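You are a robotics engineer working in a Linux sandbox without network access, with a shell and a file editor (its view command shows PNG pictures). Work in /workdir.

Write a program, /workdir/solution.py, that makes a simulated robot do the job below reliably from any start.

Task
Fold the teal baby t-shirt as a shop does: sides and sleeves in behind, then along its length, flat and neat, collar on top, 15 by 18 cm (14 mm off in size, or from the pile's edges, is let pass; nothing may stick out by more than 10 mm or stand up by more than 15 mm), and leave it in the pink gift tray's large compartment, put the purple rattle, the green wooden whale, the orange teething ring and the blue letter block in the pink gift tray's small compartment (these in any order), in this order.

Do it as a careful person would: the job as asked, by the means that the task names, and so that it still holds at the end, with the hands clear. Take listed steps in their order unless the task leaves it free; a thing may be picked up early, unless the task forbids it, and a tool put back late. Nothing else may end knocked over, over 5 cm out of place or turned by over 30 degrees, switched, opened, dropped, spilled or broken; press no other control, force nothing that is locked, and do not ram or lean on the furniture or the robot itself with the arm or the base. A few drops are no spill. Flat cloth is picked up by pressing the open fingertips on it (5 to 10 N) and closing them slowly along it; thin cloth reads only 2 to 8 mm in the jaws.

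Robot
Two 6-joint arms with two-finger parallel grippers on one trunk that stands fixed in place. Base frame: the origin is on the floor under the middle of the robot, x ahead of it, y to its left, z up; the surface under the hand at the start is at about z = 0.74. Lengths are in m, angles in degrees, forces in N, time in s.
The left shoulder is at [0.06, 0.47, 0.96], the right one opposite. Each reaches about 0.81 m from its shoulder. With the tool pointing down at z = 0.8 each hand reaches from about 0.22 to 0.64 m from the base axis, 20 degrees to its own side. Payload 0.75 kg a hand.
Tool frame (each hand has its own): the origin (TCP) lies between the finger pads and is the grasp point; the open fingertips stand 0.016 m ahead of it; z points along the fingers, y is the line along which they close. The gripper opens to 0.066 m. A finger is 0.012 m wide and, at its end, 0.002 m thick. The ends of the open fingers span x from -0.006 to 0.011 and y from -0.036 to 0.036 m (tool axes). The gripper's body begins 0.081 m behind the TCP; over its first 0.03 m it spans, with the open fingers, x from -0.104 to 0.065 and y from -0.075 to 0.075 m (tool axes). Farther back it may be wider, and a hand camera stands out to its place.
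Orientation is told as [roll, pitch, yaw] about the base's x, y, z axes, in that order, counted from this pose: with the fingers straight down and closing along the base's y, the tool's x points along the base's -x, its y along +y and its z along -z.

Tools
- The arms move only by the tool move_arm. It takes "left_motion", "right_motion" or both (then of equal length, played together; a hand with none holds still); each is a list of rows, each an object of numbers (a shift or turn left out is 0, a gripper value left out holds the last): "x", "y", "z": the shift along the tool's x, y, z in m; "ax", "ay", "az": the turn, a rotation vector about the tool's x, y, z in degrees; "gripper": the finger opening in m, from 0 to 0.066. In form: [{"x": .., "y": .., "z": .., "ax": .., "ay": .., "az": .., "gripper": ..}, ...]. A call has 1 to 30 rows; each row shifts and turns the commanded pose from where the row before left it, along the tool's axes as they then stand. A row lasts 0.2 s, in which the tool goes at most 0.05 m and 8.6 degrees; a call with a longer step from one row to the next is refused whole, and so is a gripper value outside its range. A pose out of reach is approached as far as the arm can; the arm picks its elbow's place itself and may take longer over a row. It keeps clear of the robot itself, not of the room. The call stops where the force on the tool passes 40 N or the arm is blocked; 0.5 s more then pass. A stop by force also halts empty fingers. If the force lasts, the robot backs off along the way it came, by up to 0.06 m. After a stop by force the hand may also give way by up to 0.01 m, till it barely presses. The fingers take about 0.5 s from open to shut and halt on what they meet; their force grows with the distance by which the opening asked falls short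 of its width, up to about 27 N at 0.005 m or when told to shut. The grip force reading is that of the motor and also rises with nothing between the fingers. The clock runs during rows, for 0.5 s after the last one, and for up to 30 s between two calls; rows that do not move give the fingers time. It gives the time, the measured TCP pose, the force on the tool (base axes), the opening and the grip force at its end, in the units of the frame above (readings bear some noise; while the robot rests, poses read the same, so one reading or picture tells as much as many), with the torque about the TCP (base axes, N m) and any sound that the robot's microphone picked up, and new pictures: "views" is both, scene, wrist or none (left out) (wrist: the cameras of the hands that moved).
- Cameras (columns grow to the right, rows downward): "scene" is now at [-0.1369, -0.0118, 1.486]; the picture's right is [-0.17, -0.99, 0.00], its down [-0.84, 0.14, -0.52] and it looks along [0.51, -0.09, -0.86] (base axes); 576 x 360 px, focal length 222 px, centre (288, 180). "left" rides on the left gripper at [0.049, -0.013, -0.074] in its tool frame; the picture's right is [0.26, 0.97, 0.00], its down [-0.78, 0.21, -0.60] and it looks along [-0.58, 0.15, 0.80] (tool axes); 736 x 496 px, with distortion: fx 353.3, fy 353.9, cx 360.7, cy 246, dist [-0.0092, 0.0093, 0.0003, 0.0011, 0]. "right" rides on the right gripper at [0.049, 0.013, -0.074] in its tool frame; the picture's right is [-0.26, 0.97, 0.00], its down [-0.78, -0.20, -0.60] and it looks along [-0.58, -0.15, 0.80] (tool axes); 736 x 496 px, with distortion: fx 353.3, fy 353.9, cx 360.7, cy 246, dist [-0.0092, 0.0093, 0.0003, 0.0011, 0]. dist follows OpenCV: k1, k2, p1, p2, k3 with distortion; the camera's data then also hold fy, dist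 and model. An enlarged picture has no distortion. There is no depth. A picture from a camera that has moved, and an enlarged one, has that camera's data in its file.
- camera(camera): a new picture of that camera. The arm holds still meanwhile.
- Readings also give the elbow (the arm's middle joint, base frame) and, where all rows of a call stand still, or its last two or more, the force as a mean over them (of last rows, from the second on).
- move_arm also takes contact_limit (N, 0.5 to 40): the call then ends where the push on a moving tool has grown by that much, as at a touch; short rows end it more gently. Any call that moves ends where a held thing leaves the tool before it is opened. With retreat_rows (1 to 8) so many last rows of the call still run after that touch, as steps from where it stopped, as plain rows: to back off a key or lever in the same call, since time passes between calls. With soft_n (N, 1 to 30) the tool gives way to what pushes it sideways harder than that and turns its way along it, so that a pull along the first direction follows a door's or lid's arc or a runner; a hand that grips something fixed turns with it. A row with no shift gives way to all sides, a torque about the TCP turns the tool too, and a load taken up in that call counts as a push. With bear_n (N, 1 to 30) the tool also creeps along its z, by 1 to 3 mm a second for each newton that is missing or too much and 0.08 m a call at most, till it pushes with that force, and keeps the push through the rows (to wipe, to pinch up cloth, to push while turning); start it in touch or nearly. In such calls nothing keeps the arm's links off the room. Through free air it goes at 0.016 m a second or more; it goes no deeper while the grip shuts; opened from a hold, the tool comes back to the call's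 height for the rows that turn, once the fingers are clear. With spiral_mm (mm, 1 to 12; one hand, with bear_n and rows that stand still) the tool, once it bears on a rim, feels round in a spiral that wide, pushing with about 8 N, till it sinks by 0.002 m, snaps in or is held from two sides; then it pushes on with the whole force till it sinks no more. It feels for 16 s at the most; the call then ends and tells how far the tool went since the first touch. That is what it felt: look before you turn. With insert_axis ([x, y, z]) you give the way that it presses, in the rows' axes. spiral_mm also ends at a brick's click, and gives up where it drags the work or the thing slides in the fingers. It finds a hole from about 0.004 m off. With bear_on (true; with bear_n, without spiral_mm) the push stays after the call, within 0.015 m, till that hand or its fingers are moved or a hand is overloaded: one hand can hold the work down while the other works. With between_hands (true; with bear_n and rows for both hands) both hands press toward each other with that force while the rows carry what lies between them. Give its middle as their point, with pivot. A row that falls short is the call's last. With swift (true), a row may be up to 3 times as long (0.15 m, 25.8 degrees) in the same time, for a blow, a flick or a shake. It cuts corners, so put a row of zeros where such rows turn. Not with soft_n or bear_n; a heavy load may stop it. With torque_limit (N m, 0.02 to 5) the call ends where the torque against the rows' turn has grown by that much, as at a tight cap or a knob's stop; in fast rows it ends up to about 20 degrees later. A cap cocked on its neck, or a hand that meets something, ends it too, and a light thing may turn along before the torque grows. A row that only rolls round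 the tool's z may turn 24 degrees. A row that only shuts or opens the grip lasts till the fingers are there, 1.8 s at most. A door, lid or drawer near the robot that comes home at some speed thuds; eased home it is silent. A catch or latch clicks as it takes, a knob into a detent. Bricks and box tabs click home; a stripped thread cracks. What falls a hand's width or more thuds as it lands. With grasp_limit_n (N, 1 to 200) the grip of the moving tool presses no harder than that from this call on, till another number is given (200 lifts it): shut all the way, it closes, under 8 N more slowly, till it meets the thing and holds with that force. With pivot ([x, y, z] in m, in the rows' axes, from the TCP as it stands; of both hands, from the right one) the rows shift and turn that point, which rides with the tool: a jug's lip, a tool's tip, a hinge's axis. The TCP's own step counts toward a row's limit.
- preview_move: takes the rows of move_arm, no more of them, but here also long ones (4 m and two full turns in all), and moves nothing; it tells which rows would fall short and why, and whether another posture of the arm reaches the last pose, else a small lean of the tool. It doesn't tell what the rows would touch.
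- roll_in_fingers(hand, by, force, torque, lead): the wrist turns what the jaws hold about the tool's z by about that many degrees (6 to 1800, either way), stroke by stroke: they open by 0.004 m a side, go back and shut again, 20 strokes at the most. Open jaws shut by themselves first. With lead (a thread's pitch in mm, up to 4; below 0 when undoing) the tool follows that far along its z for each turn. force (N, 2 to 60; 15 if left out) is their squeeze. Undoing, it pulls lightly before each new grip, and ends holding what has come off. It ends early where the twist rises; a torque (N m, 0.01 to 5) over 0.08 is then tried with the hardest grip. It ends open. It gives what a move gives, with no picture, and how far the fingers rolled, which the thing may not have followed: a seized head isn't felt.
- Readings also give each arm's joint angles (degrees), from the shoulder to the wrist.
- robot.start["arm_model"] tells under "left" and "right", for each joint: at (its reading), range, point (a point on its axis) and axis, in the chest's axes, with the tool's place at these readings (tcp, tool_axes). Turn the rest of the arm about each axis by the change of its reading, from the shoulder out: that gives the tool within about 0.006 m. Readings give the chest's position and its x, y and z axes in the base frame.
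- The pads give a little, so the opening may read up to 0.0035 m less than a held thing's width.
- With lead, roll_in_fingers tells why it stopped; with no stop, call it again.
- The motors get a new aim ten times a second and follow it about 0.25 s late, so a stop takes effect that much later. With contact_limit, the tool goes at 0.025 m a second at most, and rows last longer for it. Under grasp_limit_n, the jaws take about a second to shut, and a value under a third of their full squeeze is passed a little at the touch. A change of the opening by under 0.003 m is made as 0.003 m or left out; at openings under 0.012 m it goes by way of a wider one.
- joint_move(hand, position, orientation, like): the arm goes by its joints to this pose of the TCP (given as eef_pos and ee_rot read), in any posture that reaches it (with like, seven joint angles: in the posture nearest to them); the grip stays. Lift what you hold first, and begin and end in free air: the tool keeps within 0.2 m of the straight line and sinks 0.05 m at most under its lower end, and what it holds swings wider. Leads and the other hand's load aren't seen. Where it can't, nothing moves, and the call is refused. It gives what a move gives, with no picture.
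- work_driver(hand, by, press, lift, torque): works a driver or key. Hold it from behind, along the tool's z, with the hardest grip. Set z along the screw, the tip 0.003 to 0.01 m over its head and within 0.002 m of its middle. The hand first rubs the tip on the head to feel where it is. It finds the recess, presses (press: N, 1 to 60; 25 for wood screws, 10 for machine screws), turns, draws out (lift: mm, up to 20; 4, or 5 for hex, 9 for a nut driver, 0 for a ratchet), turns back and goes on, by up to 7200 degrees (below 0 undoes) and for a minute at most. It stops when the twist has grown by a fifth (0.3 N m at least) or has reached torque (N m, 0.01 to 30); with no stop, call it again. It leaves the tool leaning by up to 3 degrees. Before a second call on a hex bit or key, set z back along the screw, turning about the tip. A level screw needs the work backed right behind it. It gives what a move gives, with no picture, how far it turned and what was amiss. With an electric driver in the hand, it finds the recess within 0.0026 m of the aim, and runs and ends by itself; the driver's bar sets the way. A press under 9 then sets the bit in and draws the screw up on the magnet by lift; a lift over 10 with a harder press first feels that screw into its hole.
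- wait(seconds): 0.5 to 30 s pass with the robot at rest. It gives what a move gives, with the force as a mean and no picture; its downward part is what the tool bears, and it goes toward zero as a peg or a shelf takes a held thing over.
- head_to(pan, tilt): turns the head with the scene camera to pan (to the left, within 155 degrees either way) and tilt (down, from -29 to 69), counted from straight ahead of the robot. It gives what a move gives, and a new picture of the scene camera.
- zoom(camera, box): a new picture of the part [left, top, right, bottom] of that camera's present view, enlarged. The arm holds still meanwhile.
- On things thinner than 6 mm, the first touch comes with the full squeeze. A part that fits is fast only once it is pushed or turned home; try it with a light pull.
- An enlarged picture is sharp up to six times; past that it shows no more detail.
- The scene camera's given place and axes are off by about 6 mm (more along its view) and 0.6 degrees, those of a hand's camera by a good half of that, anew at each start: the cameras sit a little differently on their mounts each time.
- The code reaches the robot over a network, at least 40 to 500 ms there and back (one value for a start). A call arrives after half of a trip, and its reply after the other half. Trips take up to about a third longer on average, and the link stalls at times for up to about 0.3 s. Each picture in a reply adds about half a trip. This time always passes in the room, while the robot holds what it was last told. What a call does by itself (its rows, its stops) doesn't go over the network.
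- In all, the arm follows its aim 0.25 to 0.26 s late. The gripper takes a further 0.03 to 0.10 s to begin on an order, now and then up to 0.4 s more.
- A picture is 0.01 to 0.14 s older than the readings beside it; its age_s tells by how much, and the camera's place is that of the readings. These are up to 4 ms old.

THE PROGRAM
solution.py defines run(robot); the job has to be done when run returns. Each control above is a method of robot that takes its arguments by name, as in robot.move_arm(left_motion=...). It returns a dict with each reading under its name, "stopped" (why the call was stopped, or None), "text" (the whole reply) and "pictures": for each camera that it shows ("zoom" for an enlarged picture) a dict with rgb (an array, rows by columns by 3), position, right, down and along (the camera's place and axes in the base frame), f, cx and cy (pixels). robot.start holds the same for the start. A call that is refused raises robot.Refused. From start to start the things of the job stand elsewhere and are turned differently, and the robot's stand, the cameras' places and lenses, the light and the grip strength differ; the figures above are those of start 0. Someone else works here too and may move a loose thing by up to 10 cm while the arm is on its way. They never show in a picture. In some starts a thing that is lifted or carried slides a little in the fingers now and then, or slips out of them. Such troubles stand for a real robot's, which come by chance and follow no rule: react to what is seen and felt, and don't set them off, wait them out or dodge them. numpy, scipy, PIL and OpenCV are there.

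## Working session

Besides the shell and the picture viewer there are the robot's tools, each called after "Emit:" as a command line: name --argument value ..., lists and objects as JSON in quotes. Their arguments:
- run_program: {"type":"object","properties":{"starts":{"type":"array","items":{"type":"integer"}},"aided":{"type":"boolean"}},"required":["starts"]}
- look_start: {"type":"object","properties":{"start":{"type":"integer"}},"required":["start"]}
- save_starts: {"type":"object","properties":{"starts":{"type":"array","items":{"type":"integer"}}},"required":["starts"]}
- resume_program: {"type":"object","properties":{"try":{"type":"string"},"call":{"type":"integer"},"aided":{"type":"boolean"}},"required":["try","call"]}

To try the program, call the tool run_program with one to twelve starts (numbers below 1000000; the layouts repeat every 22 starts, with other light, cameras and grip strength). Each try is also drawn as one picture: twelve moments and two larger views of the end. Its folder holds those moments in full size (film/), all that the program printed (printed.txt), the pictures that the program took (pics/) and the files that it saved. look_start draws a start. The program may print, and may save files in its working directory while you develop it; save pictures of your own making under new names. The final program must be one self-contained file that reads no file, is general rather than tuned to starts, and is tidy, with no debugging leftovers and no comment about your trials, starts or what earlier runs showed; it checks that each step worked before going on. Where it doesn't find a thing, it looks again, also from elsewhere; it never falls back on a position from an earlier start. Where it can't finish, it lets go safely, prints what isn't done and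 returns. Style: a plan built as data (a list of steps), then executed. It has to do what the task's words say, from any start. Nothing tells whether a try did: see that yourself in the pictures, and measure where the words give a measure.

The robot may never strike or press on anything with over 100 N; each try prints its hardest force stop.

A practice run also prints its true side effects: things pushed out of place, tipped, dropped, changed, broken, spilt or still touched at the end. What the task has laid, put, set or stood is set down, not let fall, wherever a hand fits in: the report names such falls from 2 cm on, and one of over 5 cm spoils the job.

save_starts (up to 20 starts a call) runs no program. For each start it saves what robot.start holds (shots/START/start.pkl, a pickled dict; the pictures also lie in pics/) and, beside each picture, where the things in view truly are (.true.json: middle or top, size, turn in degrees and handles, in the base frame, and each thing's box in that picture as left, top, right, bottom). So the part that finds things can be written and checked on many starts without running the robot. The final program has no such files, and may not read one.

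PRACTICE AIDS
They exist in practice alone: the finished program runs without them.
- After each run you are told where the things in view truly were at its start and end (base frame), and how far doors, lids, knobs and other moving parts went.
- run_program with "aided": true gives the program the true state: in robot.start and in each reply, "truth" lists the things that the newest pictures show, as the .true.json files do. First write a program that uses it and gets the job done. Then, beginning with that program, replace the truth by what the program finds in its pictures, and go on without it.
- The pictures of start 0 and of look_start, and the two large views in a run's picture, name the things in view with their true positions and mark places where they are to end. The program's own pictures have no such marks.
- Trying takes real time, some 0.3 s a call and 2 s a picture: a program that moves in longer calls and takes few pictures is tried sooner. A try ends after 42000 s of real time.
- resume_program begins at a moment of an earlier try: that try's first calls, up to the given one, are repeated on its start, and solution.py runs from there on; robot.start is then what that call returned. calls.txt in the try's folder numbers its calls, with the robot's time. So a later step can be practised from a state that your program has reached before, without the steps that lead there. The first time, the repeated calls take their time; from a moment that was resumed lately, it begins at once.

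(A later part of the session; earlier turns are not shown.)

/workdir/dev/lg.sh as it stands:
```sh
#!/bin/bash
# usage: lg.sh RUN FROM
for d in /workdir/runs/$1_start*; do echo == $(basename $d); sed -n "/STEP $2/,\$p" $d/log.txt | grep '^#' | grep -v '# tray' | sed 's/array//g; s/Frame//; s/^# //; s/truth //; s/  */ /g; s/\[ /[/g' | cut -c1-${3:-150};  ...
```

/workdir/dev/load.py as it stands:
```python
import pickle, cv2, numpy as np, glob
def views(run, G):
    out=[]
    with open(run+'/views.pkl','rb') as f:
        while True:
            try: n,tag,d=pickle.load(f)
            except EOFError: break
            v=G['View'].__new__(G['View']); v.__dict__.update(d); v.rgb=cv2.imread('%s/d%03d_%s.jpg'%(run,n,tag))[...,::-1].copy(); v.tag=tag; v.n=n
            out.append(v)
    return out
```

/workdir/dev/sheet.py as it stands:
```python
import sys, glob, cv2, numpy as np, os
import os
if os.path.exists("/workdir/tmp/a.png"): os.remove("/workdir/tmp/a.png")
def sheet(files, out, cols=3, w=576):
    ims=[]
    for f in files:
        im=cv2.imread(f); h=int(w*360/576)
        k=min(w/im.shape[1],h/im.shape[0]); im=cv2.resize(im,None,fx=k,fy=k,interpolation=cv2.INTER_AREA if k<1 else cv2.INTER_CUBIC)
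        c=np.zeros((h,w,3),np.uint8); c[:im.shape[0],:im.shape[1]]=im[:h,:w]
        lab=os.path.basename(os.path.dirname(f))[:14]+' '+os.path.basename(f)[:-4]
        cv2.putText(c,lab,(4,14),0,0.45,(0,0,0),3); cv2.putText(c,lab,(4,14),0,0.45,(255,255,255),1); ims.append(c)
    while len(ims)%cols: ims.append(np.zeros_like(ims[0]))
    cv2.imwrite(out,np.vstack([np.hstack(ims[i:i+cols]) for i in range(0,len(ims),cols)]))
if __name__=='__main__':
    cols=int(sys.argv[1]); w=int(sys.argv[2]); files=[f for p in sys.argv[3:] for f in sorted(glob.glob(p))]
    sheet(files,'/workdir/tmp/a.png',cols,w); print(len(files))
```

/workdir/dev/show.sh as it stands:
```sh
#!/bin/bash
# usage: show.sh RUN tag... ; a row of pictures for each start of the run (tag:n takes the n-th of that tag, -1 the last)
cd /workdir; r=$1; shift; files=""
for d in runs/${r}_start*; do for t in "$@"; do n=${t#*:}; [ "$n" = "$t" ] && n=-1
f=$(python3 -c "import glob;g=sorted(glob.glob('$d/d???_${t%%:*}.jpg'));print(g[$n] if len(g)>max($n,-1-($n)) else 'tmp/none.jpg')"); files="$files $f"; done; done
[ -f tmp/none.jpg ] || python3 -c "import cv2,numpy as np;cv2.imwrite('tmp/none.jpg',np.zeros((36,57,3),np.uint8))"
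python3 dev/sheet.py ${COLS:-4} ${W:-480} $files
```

```bash
cd /workdir; dev/lg.sh 031 'fold the left' 135 | grep -v '^CALL\|^STEP.* 0$' | awk '!(/^pack/ && p) {print} {p=/^pack/}' | awk '{ if ($0 ~ /^top/ && last ~ /^top/) next; print; last=$0 }' | sed 's/wanted \[[^]]*\]//' | cut -c1-128; COLS=5 W=384 dev/show.sh 031 shirt pack:0 rim done top_r:2
```

```text
== 031_start12
shirt (0.1988, 0.0383, -4.3) 1.0
shirt (0.3070, -0.0728, 21.7) 1.0
fold 1 (0.2993, -0.0660, 23.4) 1.0 566 (([0.0727, 0.0692]), ([0.02, 0.31]))
 miss [([-7., -18.]), ([-6., -3.])] z [np.float64(0.042), np.float64(0.033)] tilts [25, 24]
fold 1 (0.2987, -0.0693, 24.0) 1.0 544 (([0.0706, 0.0687]), ([0.02, 0.29]))
 miss [([0., -4.]), ([-3., -1.])] z [np.float64(0.029), np.float64(0.03)] tilts [25, 24]
fold 1 (0.2978, -0.0708, 24.4) 1.0 459 (([0.0716, 0.0684]), ([0.02, 0.31]))
top 0.765 corners [2 -135] [269 -211] [340 64] [3 71] own [2 -135 2] [4 19 18] [258 -60 14] [269 -211 3] neck [344 -2]
shirt (0.2979, -0.0707, 24.4) 1.0
shirt (0.3007, 0.0826, -14.7) 0.82
fold 1 (0.3029, 0.0851, -14.9) 0.9 461 (([0.0509, 0.0641]), ([0.02, 0.31]))
fold -1 (0.2986, 0.0858, -13.0) 1.0 395 (([0.0838, 0.0943]), ([0.02, 0.26]))
 miss [([-3., -27.]), ([-8., -28.])] z [np.float64(0.047), np.float64(0.037)] tilts [25, 41]
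fold -1 (0.2976, 0.0891, -16.8) 0.97 349 (([0.0734, 0.0707]), ([0.02, 0.22]))
 miss [([-3., -0.]), ([-0., 13.])] z [np.float64(0.034), np.float64(0.038)] tilts [25, 36]
fold -1 (0.2973, 0.0910, -17.4) 0.96 345 (([0.0709, 0.0711]), ([0.02, 0.22]))
 miss [([-1., 0.]), ([-1., -2.])] z [np.float64(0.036), np.float64(0.027)] tilts [25, 36]
fold -1 (0.2957, 0.0941, -18.5) 0.98 725 (([0.0749, 0.07 ]), ([0.02, 0.31]))
top 0.780 corners [347 -70] [338 60] [0 44] [12 -76] own [18 -24 29] [8 -7 18] [260 -59 16] [271 -9 33] neck [344 -7]
shirt (0.2960, 0.0942, -18.6) 0.95
skew 0 8
lifted (0.2808, 0.1045, -18.9) 0.9838056680161943
top 0.776 corners [363 -75] [377 43] [231 83] [201 -44] own [357 -15 7] [363 32 20] [280 -53 12] [311 -7 18] neck [371 -17]
pack (0.4849, 0.0589, -32.0) len 0.174 wid 0.153
top 0.777 corners [165 -68] [145 68] [0 61] [-1 -68] own [145 -1 4] [158 28 6] [79 -60 12] [99 -7 19] neck [162 -6]
pack (0.4848, 0.0590, -32.1) len 0.174 wid 0.153
top 0.777 corners [165 -67] [145 69] [0 61] [-1 -68] own [145 -1 4] [158 29 6] [79 -60 12] [99 -7 19] neck [162 -6]
pack (0.2518, -0.0033, -0.7) len 0.177 wid 0.142
top 0.772 corners [0 -61] [167 -65] [152 70] [2 68] own [147 3 4] [161 27 6] [81 -56 12] [101 -2 19] neck [165 -3]
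pack (0.2591, 0.0028, -2.8) len 0.177 wid 0.143
top 0.772 corners [167 -65] [153 71] [2 67] [0 -61] own [147 3 4] [160 26 5] [81 -56 12] [101 -2 19] neck [165 -3]
pack (0.2591, 0.0028, -2.8) len 0.177 wid 0.142
top 0.772 corners [167 -65] [153 71] [2 67] [0 -61] own [147 3 4] [160 26 5] [81 -56 12] [101 -2 19] neck [165 -3]
pack (0.2591, 0.0029, -2.9) len 0.175 wid 0.143
top 0.772 corners [166 -65] [153 71] [2 67] [0 -61] own [147 4 4] [160 26 5] [81 -56 12] [101 -2 19] neck [165 -3]
skew 0 5
rim (0.5497, -0.0137, -3.4) Frame(0.5499, -0.0136, -3.4) 0.5172103674936698
top 0.811 corners [21 -65] [29 57] [-107 69] [-124 -58] own [-88 -20 9] [-83 49 11] [-55 -59 22] [-69 0 9] neck [-125 2]
== 031_start16
shirt (0.2768, 0.0753, -0.2) 1.0
shirt (0.3053, -0.0702, 22.2) 1.0
fold 1 (0.2955, -0.0609, 23.4) 1.0 566 (([0.0702, 0.0708]), ([0.02, 0.31]))
 miss [([-6., -15.]), ([-7., -4.])] z [np.float64(0.042), np.float64(0.029)] tilts [25, 22]
fold 1 (0.2943, -0.0665, 24.6) 1.0 563 (([0.068 , 0.0696]), ([0.02, 0.31]))
 miss [([-1., -5.]), ([-5., -1.])] z [np.float64(0.031), np.float64(0.029)] tilts [25, 22]
fold 1 (0.2932, -0.0723, 25.8) 1.0 570 (([0.0677, 0.0698]), ([0.02, 0.31]))
 miss [([-2., -4.]), ([-5., -1.])] z [np.float64(0.029), np.float64(0.03)] tilts [25, 22]
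fold 1 (0.2925, -0.0721, 25.8) 1.0 456 (([0.0685, 0.0704]), ([0.02, 0.31]))
top 0.766 corners [1 -135] [269 -208] [336 71] [-2 69] own [1 -135 2] [6 17 21] [250 -44 22] [269 -208 2] neck [340 1]
shirt (0.2926, -0.0721, 25.8) 1.0
shirt (0.3004, 0.0813, -14.0) 1.0
fold 1 (0.3000, 0.0804, -13.8) 1.0 476 (([0.0705, 0.0705]), ([0.02, 0.31]))
fold -1 (0.2941, 0.0802, -16.3) 1.0 382 (([0.074 , 0.0832]), ([0.02, 0.25]))
 miss [([-5., -21.]), ([-4., -11.])] z [np.float64(0.037), np.float64(0.023)] tilts [25, 33]
fold -1 (0.2934, 0.0953, -19.6) 1.0 376 (([0.0709, 0.0767]), ([0.02, 0.24]))
 miss [([-2., -11.]), ([-5., -2.])] z [np.float64(0.027), np.float64(0.023)] tilts [25, 34]
fold -1 (0.2935, 0.1020, -20.9) 1.0 355 (([0.0685, 0.0777]), ([0.02, 0.23]))
 miss [([-3., -6.]), ([-1., -2.])] z [np.float64(0.027), np.float64(0.022)] tilts [25, 36]
fold -1 (0.2969, 0.1104, -25.3) 0.95 710 (([0.0726, 0.0804]), ([0.02, 0.31]))
top 0.767 corners [329 -83] [331 63] [-2 64] [1 -71] own [12 -16 19] [2 14 20] [249 -44 17] [259 35 16] neck [336 -7]
shirt (0.2969, 0.1103, -25.2) 0.99
skew 16 8
lifted (0.2809, 0.1282, -25.9) 1.0
top 0.780 corners [344 -82] [347 59] [204 70] [200 -72] own [351 -17 8] [359 34 17] [266 -42 13] [281 36 10] neck [350 -6]
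pack (0.4555, 0.0383, -28.0) len 0.167 wid 0.157
top 0.779 corners [153 -61] [158 64] [-12 66] [-5 -74] own [144 -8 5] [165 26 2] [61 -39 14] [68 41 11] neck [142 4]
pack (0.4555, 0.0386, -28.2) len 0.167 wid 0.157
top 0.779 corners [154 -61] [158 65] [-12 66] [-5 -75] own [145 -8 5] [165 26 2] [61 -39 14] [68 41 11] neck [142 4]
pack (0.2567, 0.0015, 1.1) len 0.173 wid 0.154
top 0.779 corners [-4 -65] [154 -63] [167 64] [-4 73] own [149 -9 5] [171 25 2] [62 -37 13] [74 45 10] neck [147 5]
pack (0.2570, 0.0010, 1.4) len 0.172 wid 0.154
top 0.779 corners [-5 -65] [153 -63] [167 64] [-4 73] own [149 -10 5] [171 25 2] [61 -37 13] [74 45 10] neck [147 4]
pack (0.2570, 0.0010, 1.5) len 0.172 wid 0.154
top 0.779 corners [-5 -65] [153 -63] [166 65] [-4 73] own [149 -10 5] [169 26 1] [61 -37 13] [74 45 10] neck [147 4]
skew 8 0
rim (0.5418, 0.0088, 0.1) Frame(0.5425, 0.0087, -0.0) 0.5055964779729947
top 0.810 corners [-108 -65] [13 -72] [15 67] [-109 81] own [-92 -20 14] [-105 33 15] [-40 -38 17] [-42 47 13] neck [-111 12]
== 031_start3
shirt (0.2666, 0.0533, -2.1) 1.0
shirt (0.3074, -0.0677, 20.7) 1.0
fold 1 (0.2993, -0.0607, 22.6) 1.0 565 (([0.0712, 0.07 ]), ([0.02, 0.31]))
 miss [([-7., -17.]), ([-7., -4.])] z [np.float64(0.04), np.float64(0.028)] tilts [25, 24]
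fold 1 (0.2984, -0.0670, 23.5) 1.0 550 (([0.0693, 0.0708]), ([0.02, 0.29]))
 miss [([-3., -7.]), ([-5., -3.])] z [np.float64(0.029), np.float64(0.024)] tilts [25, 24]
fold 1 (0.2974, -0.0750, 25.2) 1.0 537 (([0.0698, 0.0709]), ([0.02, 0.3 ]))
 miss [([-3., -5.]), ([-5., -1.])] z [np.float64(0.026), np.float64(0.027)] tilts [25, 24]
fold 1 (0.2964, -0.0776, 25.9) 1.0 450 (([0.0693, 0.0702]), ([0.02, 0.31]))
top 0.766 corners [3 -139] [269 -211] [338 66] [1 65] own [3 -139 2] [6 12 21] [251 -49 22] [269 -211 3] neck [343 -2]
shirt (0.2965, -0.0778, 25.9) 1.0
shirt (0.3011, 0.0804, -13.5) 1.0
fold 1 (0.3022, 0.0813, -13.7) 0.97 471 (([0.0679, 0.0698]), ([0.02, 0.31]))
fold -1 (0.2943, 0.0757, -13.0) 1.0 401 (([0.0726, 0.0863]), ([0.02, 0.26]))
 miss [([-8., -18.]), ([-5., -14.])] z [np.float64(0.045), np.float64(0.036)] tilts [25, 35]
fold -1 (0.2927, 0.0847, -15.8) 1.0 389 (([0.0678, 0.0751]), ([0.02, 0.25]))
 miss [([-3., -6.]), ([-2., 4.])] z [np.float64(0.032), np.float64(0.037)] tilts [25, 34]
fold -1 (0.2918, 0.0893, -16.6) 1.0 382 (([0.0657, 0.0754]), ([0.02, 0.24]))
 miss [([-3., -3.]), ([-2., 1.])] z [np.float64(0.033), np.float64(0.036)] tilts [25, 35]
fold -1 (0.2913, 0.0931, -17.6) 1.0 733 (([0.0731, 0.0794]), ([0.02, 0.31]))
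top 0.769 corners [339 -80] [338 60] [1 62] [6 -73] own [19 -14 10] [6 10 20] [252 -50 16] [265 39 24] neck [342 -9]
shirt (0.2916, 0.0929, -17.6) 1.0
skew 16 8
lifted (0.2757, 0.1080, -19.4) 1.0
top 0.780 corners [359 -80] [367 58] [214 76] [207 -71] own [355 -19 16] [366 21 36] [277 -45 14] [302 42 12] neck [367 -8]
pack (0.4687, 0.0457, -24.6) len 0.174 wid 0.156
top 0.777 corners [160 -70] [151 70] [-4 67] [7 -79] own [149 -13 4] [166 28 3] [73 -46 15] [87 43 13] neck [160 1]
pack (0.4688, 0.0462, -25.0) len 0.174 wid 0.157
top 0.777 corners [161 -70] [150 71] [-4 66] [8 -79] own [149 -12 4] [166 29 3] [74 -46 15] [87 44 13] neck [160 1]
pack (0.2592, -0.0028, 1.1) len 0.176 wid 0.153
top 0.774 corners [4 -73] [159 -70] [156 70] [1 73] own [151 -13 4] [167 25 4] [74 -45 13] [91 47 11] neck [162 1]
pack (0.2593, -0.0028, 1.1) len 0.177 wid 0.153
top 0.774 corners [4 -73] [159 -70] [156 70] [1 73] own [150 -13 4] [167 24 4] [74 -45 13] [91 47 11] neck [162 1]
pack (0.2592, -0.0027, 1.2) len 0.176 wid 0.153
top 0.774 corners [4 -73] [159 -71] [156 70] [1 73] own [151 -13 4] [167 24 4] [74 -45 13] [91 47 11] neck [162 0]
skew 0 -1
rim (0.5537, 0.0016, -0.7) Frame(0.5540, 0.0015, -0.7) 0.5090835627467218
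top 0.807 corners [22 -72] [23 62] [-114 64] [-113 -71] own [-89 -32 14] [-102 38 16] [-43 -48 17] [-54 45 14] neck [-123 -2]
== 031_start7
shirt (0.2518, 0.0349, -4.1) 1.0
shirt (0.3062, -0.0616, 20.2) 1.0
fold 1 (0.2959, -0.0520, 21.4) 1.0 580 (([0.0707, 0.0715]), ([0.02, 0.31]))
 miss [([-8., -15.]), ([-9., -3.])] z [np.float64(0.04), np.float64(0.029)] tilts [25, 22]
fold 1 (0.2944, -0.0572, 22.5) 1.0 553 (([0.0671, 0.071 ]), ([0.02, 0.31]))
 miss [([-3., -6.]), ([-3., 1.])] z [np.float64(0.029), np.float64(0.028)] tilts [25, 21]
fold 1 (0.2929, -0.0629, 23.8) 1.0 558 (([0.0665, 0.0712]), ([0.02, 0.31]))
 miss [([-4., -4.]), ([-3., 1.])] z [np.float64(0.026), np.float64(0.028)] tilts [25, 21]
fold 1 (0.2917, -0.0668, 24.7) 1.0 461 (([0.0681, 0.0709]), ([0.02, 0.31]))
top 0.761 corners [1 -136] [269 -208] [336 70] [-1 65] own [1 -136 2] [6 14 21] [258 -53 14] [269 -208 3] neck [341 1]
shirt (0.2919, -0.0667, 24.6) 1.0
shirt (0.3035, 0.0826, -14.1) 1.0
fold 1 (0.3033, 0.0818, -14.0) 1.0 469 (([0.0705, 0.0717]), ([0.02, 0.31]))
fold -1 (0.2963, 0.0796, -16.0) 1.0 396 (([0.0707, 0.077 ]), ([0.02, 0.26]))
 miss [([-9., -20.]), ([-7., -6.])] z [np.float64(0.045), np.float64(0.034)] tilts [25, 34]
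fold -1 (0.2945, 0.0902, -18.0) 1.0 379 (([0.0665, 0.0731]), ([0.02, 0.25]))
 miss [([-4., -7.]), ([-5., -1.])] z [np.float64(0.032), np.float64(0.037)] tilts [25, 36]
fold -1 (0.2934, 0.0948, -18.8) 1.0 365 (([0.0636, 0.0705]), ([0.02, 0.24]))
 miss [([-4., -2.]), ([-4., -0.])] z [np.float64(0.032), np.float64(0.037)] tilts [25, 37]
fold -1 (0.2933, 0.0974, -19.6) 1.0 728 (([0.0673, 0.0757]), ([0.02, 0.31]))
top 0.767 corners [332 -80] [335 65] [-2 61] [2 -67] own [10 -6 16] [3 10 19] [260 -58 11] [262 42 27] neck [339 -5]
shirt (0.2936, 0.0975, -19.6) 1.0
skew 24 8
lifted (0.2773, 0.1115, -21.3) 1.0
top 0.781 corners [346 -82] [359 59] [213 75] [196 -68] own [361 -21 11] [363 11 35] [278 -55 8] [296 46 11] neck [359 -8]
pack (0.4707, 0.0435, -26.8) len 0.179 wid 0.154
top 0.771 corners [148 -77] [162 64] [-5 65] [-5 -79] own [155 -13 4] [166 23 2] [76 -57 9] [82 47 12] neck [151 1]
pack (0.4714, 0.0452, -28.0) len 0.178 wid 0.153
top 0.771 corners [150 -76] [160 66] [-6 63] [-3 -81] own [155 -12 4] [166 24 2] [78 -57 9] [81 47 12] neck [151 2]
pack (0.2566, 0.0001, 1.4) len 0.181 wid 0.151
top 0.769 corners [-5 -71] [149 -75] [167 65] [1 71] own [158 -12 4] [169 25 2] [77 -53 9] [86 52 11] neck [155 2]
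pack (0.2565, -0.0001, 1.4) len 0.181 wid 0.151
top 0.769 corners [-5 -71] [149 -75] [167 65] [1 71] own [158 -12 4] [169 25 2] [77 -53 9] [86 52 11] neck [155 2]
pack (0.2563, -0.0001, 1.4) len 0.181 wid 0.151
top 0.769 corners [-5 -71] [149 -75] [167 65] [1 71] own [158 -12 4] [169 25 2] [77 -53 9] [86 52 11] neck [155 2]
skew 8 0
rim (0.5506, 0.0093, -0.2) Frame(0.5513, 0.0091, -0.3) 0.5110208306485184
top 0.809 corners [13 -67] [16 67] [-110 82] [-117 -54] own [-108 -16 15] [-107 45 16] [-60 -48 20] [-51 58 13] neck [-122 15]
20
```

View /workdir/tmp/a.png

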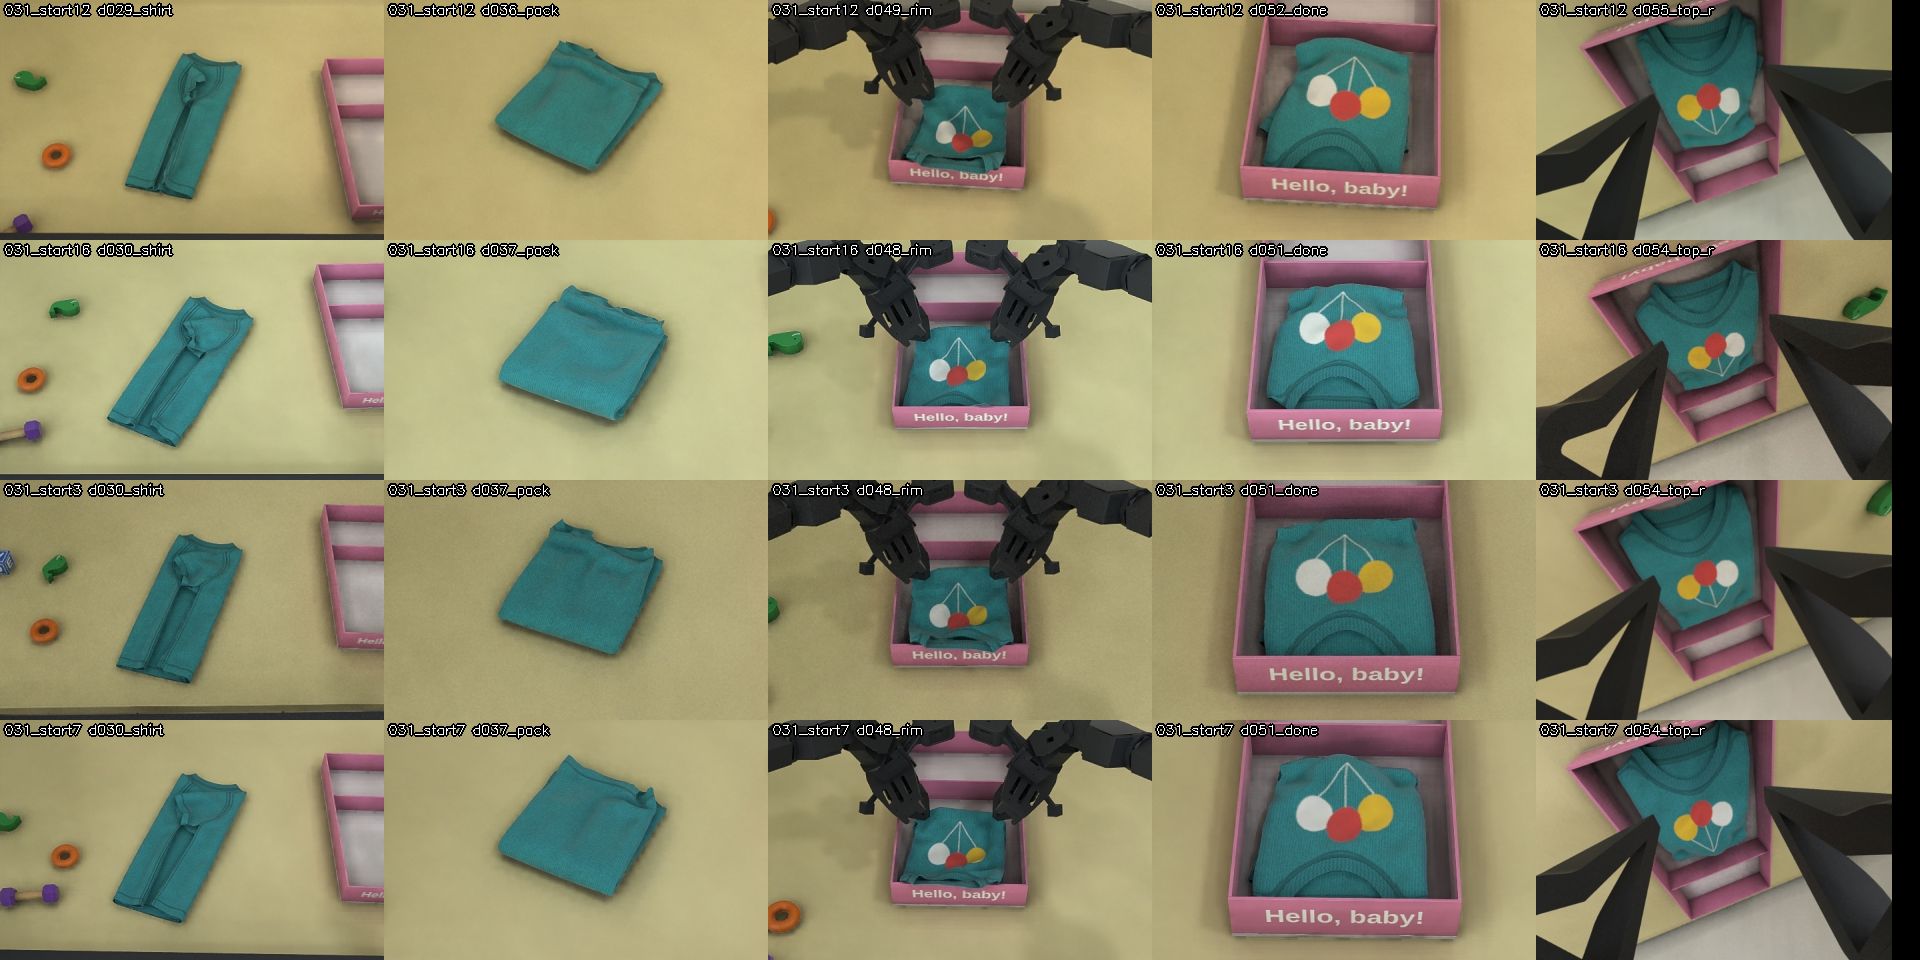

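```bash
cd /workdir && for d in runs/031*; do echo $d; grep '^# truth' $d/log.txt | tail -2 | sed 's/  */ /g; s/\[ /[/g'; grep -B2 '^# truth' $d/log.txt | grep -A0 -E '^(fold_leng|settle)' | tail -3| cut -c1-170; done; sed -n '/STEP fold the right/,/^# fold 1/p' runs/031_start12/log.txt | cut -c1-170;  sed -n '/STEP fold the right/,/^# fold 1/p' runs/031_start7/log.txt | grep -E '^(press|slide|ease)' | cut -c1-170; python3 dev/sheet.py 3 640 runs/031_start12/d01[789]_*.jpg runs/031_start12/d020*.jpg runs/031_start12/d02[58]_fold.jpg; python3 dev/hm.py 031_start3 031_start7 031_start16 031_start12 > tmp/hm.txt; cat tmp/hm.txt; cp tmp/a.png tmp/b.png;  python3 dev/sheet.py 3 640 runs/031_start12/d01[789]_*.jpg runs/031_start12/d020*.jpg runs/031_start12/d02[58]_fold.jpg
```

```text
runs/031_start12
# truth top 0.778 corners [71 -55] [81 44] [-70 80] [-94 -56] own [-55 -15 9] [-44 55 9] [-15 -53 20] [-33 6 10] neck [-87 13]
# truth top 0.782 corners [73 -66] [80 52] [-72 80] [-96 -58] own [-58 -15 9] [-47 55 8] [-18 -53 19] [-35 5 10] neck [-88 12]
settle    w909 t262.3 | l [618  36 760] e[-1 -1 -6] r[0 1 0] F[-11   6   5] o3.1 g33 | r [589 -48 755] e[ -1   0 -11] r[-1  1  0] F[-14  -9   4] o3.1 g6 
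--
settle    w1480 t401.0 | l [620  23 763] e[-2 -4  3] r[0 0 0] F[ 4 -4  8] o6.2 g23 | r [613 -58 760] e[-4  5  0] r[0 0 1] F[-13  -6   8] o4.5 g33 
runs/031_start16
# truth top 0.776 corners [58 -67] [62 61] [-68 80] [-71 -70] own [-64 -21 13] [-77 34 13] [-2 -38 17] [-10 46 13] neck [-80 8]
# truth top 0.778 corners [-77 -70] [73 -63] [68 65] [-76 76] own [-68 -21 12] [-82 35 12] [-7 -38 18] [-15 47 13] neck [-84 8]
settle    w786 t221.8 | r [566 -66 756] e[  0   1 -10] r[-1  1  0] F[-9 -6  4] o3.6 g26 
--
settle    w1240 t311.5 | l [609  49 761] e[-2 -5  1] r[ 0  0 -1] F[-15   7  10] o4.8 g31 | r [610 -32 760] e[-2  5  0] r[0 0 1] F[-12  -7   8] o6.2 g9 
runs/031_start3
# truth top 0.774 corners [-76 -80] [67 -67] [68 60] [-84 65] own [-58 -33 12] [-71 42 10] [-4 -48 19] [-20 44 13] neck [-87 -4]
# truth top 0.775 corners [-82 -79] [75 -66] [63 67] [-90 68] own [-64 -32 12] [-76 42 9] [-11 -48 19] [-27 46 13] neck [-92 -2]
settle    w602 t187.2 | r [581 -53 766] e[0 1 0] r[0 1 0] F[-11  -8   3] o4.3 g8 
--
settle    w929 t261.9 | l [620  41 760] e[-4 -5  0] r[ 0  0 -1] F[-12   6   9] o4.2 g29 | r [621 -40 762] e[-3  4  2] r[0 0 0] F[2 4 9] o5.1 g29 
runs/031_start7
# truth top 0.779 corners [62 -64] [69 60] [-79 76] [-83 -69] own [-74 -17 13] [-70 45 13] [-18 -51 19] [-12 54 13] neck [-89 7]
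# truth top 0.780 corners [64 -65] [70 65] [-86 76] [-89 -69] own [-79 -17 12] [-77 46 11] [-24 -52 19] [-19 54 13] neck [-94 7]
settle    w722 t201.2 | r [578 -58 766] e[-1  0  0] r[1 1 0] F[-12  -9   2] o4.1 g8 
--
settle    w1161 t288.2 | l [620  49 761] e[-1 -5  1] r[ 0  0 -1] F[-14   8  11] o4.1 g27 | r [617 -32 761] e[-3  4  1] r[0 0 1] F[-10  -6  10] o2.8 g23 
# STEP fold the right side and sleeve in 0
# CALL 85
# shirt Frame(0.2979, -0.0707, 24.4) 1.0
lower     w416 t148.8 | l [368 -53 776] e[-2  7 -8] r[1 1 0] F[-4 10  2] o66.1 g0 | r [566 -62 771] e[ -1  -3 -13] r[-1  1  0] F[-14  -9   2] o66.1 g0 
lower     w417 t150.2 | l [370 -58 762] e[ 0  2 -4] r[1 1 0] F[-7 12  2] o66.1 g0 | r [566 -59 766] e[-1 -1  0] r[-1  1  0] F[-5 -4  2] o66.1 g0 
lower     w418 t151.6 | l [370 -60 756] e[0 0 0] r[1 1 0] F[-6 12  2] o66.1 g0 | r [565 -58 757] e[-1  0  1] r[-1  1  0] F[-4 -2  3] o66.1 g0 
press     w425 t153.8 | l [371 -62 747] e[ 2 -5  9] r[0 0 0] F[-4  9  8] o66.1 g0 | r [566 -58 747] e[ 1  4 10] r[0 0 0] F[-4 -2  8] o66.1 g0 
press     w435 t155.5 | l [371 -62 747] e[  5 -10  16] r[-1 -1  0] F[ 3 -6 10] o66.1 g0 | r [566 -58 747] e[ 6 10 20] r[ 2 -1  0] F[ 7  5 11] o66.1 g0 
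slide     w462 t159.6 | l [361  35 746] e[  0 -13   9] r[ 0  0 -1] F[ 5 -7  7] o66.1 g0 | r [528 -80 745] e[10 -1 13] r[ 1 -1 -1] F[11  6  9] o65.8 g0 
slide     w470 t160.9 | l [362  37 746] e[ -4 -15  10] r[ 0  0 -1] F[ 4 -8  7] o66.1 g0 | r [525 -78 745] e[11 -5 13] r[ 0  0 -1] F[-9 -9 10] o65.8 g0 
ease_off  w482 t162.6 | l [359  44 748] e[ -3   6 -16] r[2 1 0] F[ 4 -6 -3] o66.1 g0 | r [520 -80 745] e[ -4  -2 -18] r[-1  1  0] F[13 10 -2] o66.1 g0 
withdraw  w492 t164.6 | l [358  44 826] e[ -4   7 -24] r[2 2 0] F[ 1 -2 -5] o66.1 g0 | r [518 -83 821] e[ -7  -5 -29] r[-2  3  0] F[ 2  2 -6] o66.1 g0 
withdraw  w493 t166.4 | l [357 179 868] e[ -5   2 -12] r[1 1 0] F[ 6 -6 -1] o66.1 g0 
park      w495 t170.1 | l [300 457 965] e[ 0 -3 -5] r[0 1 0] F[ 5  0 -1] o66.1 g0 | r [ 300 -460  966] e[ 0  0 -4] r[0 1 0] F[6 0 0] o66.1 g0 
# shirt Frame(0.3007, 0.0826, -14.7) 0.82
# fold 1 Frame(0.3029, 0.0851, -14.9) 0.9 461 (array([0.0509, 0.0641]), array([0.02, 0.31]))
press     w292 t113.1 | l [367 -57 745] e[ 5 -4  6] r[ 0 -1  0] F[-7 11  5] o66.0 g0 | r [562 -51 749] e[ 4  6 12] r[ 1 -1  0] F[-2 -2  8] o65.8 g0 
press     w301 t114.2 | l [367 -57 745] e[ 7 -9 15] r[-1 -1  0] F[ 1 -3 10] o66.0 g0 | r [561 -52 749] e[ 7 11 19] r[ 3 -1  0] F[-4 -3 12] o65.8 g0 
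slide     w327 t117.8 | l [365  34 744] e[  3 -13  10] r[-1 -1  0] F[  5 -12   9] o66.0 g0 | r [530 -74 747] e[12  5 13] r[ 2 -2  0] F[13 10  8] o65.8 g0 
slide     w333 t118.6 | l [366  39 744] e[  0 -15  10] r[-1 -1 -1] F[  4 -11   9] o66.0 g0 | r [527 -75 747] e[14  2 13] r[ 1 -2  0] F[11  7  9] o66.0 g0 
ease_off  w343 t120.0 | l [364  46 747] e[ -1   7 -15] r[2 1 0] F[-1  1 -5] o66.0 g0 | r [521 -77 748] e[ -7  -2 -17] r[-1  1  0] F[ 2  1 -5] o65.8 g0 
6
s/031_start3 top pct [16. 29. 36. 46.] profile [-2, 46, 24, 18, 25, 27, 30, 31, 28, 30, 27, 33, 34, 36, 34, 33, 32, 30, 22, 49]
s/031_start7 top pct [17. 30. 38. 43.] profile [-2, 48, 28, 19, 24, 25, 30, 28, 32, 30, 31, 34, 34, 34, 34, 34, 32, 28, 20, 49]
/031_start16 top pct [18. 31. 41. 49.] profile [-1, 0, 45, 37, 22, 22, 27, 30, 37, 37, 36, 34, 37, 37, 38, 37, 36, 33, 26, 49]
/031_start12 top pct [20. 33. 43. 46.] profile [1, 0, 24, 19, 20, 26, 28, 32, 32, 34, 34, 37, 40, 41, 43, 41, 38, 39, 34, 31]
6
```

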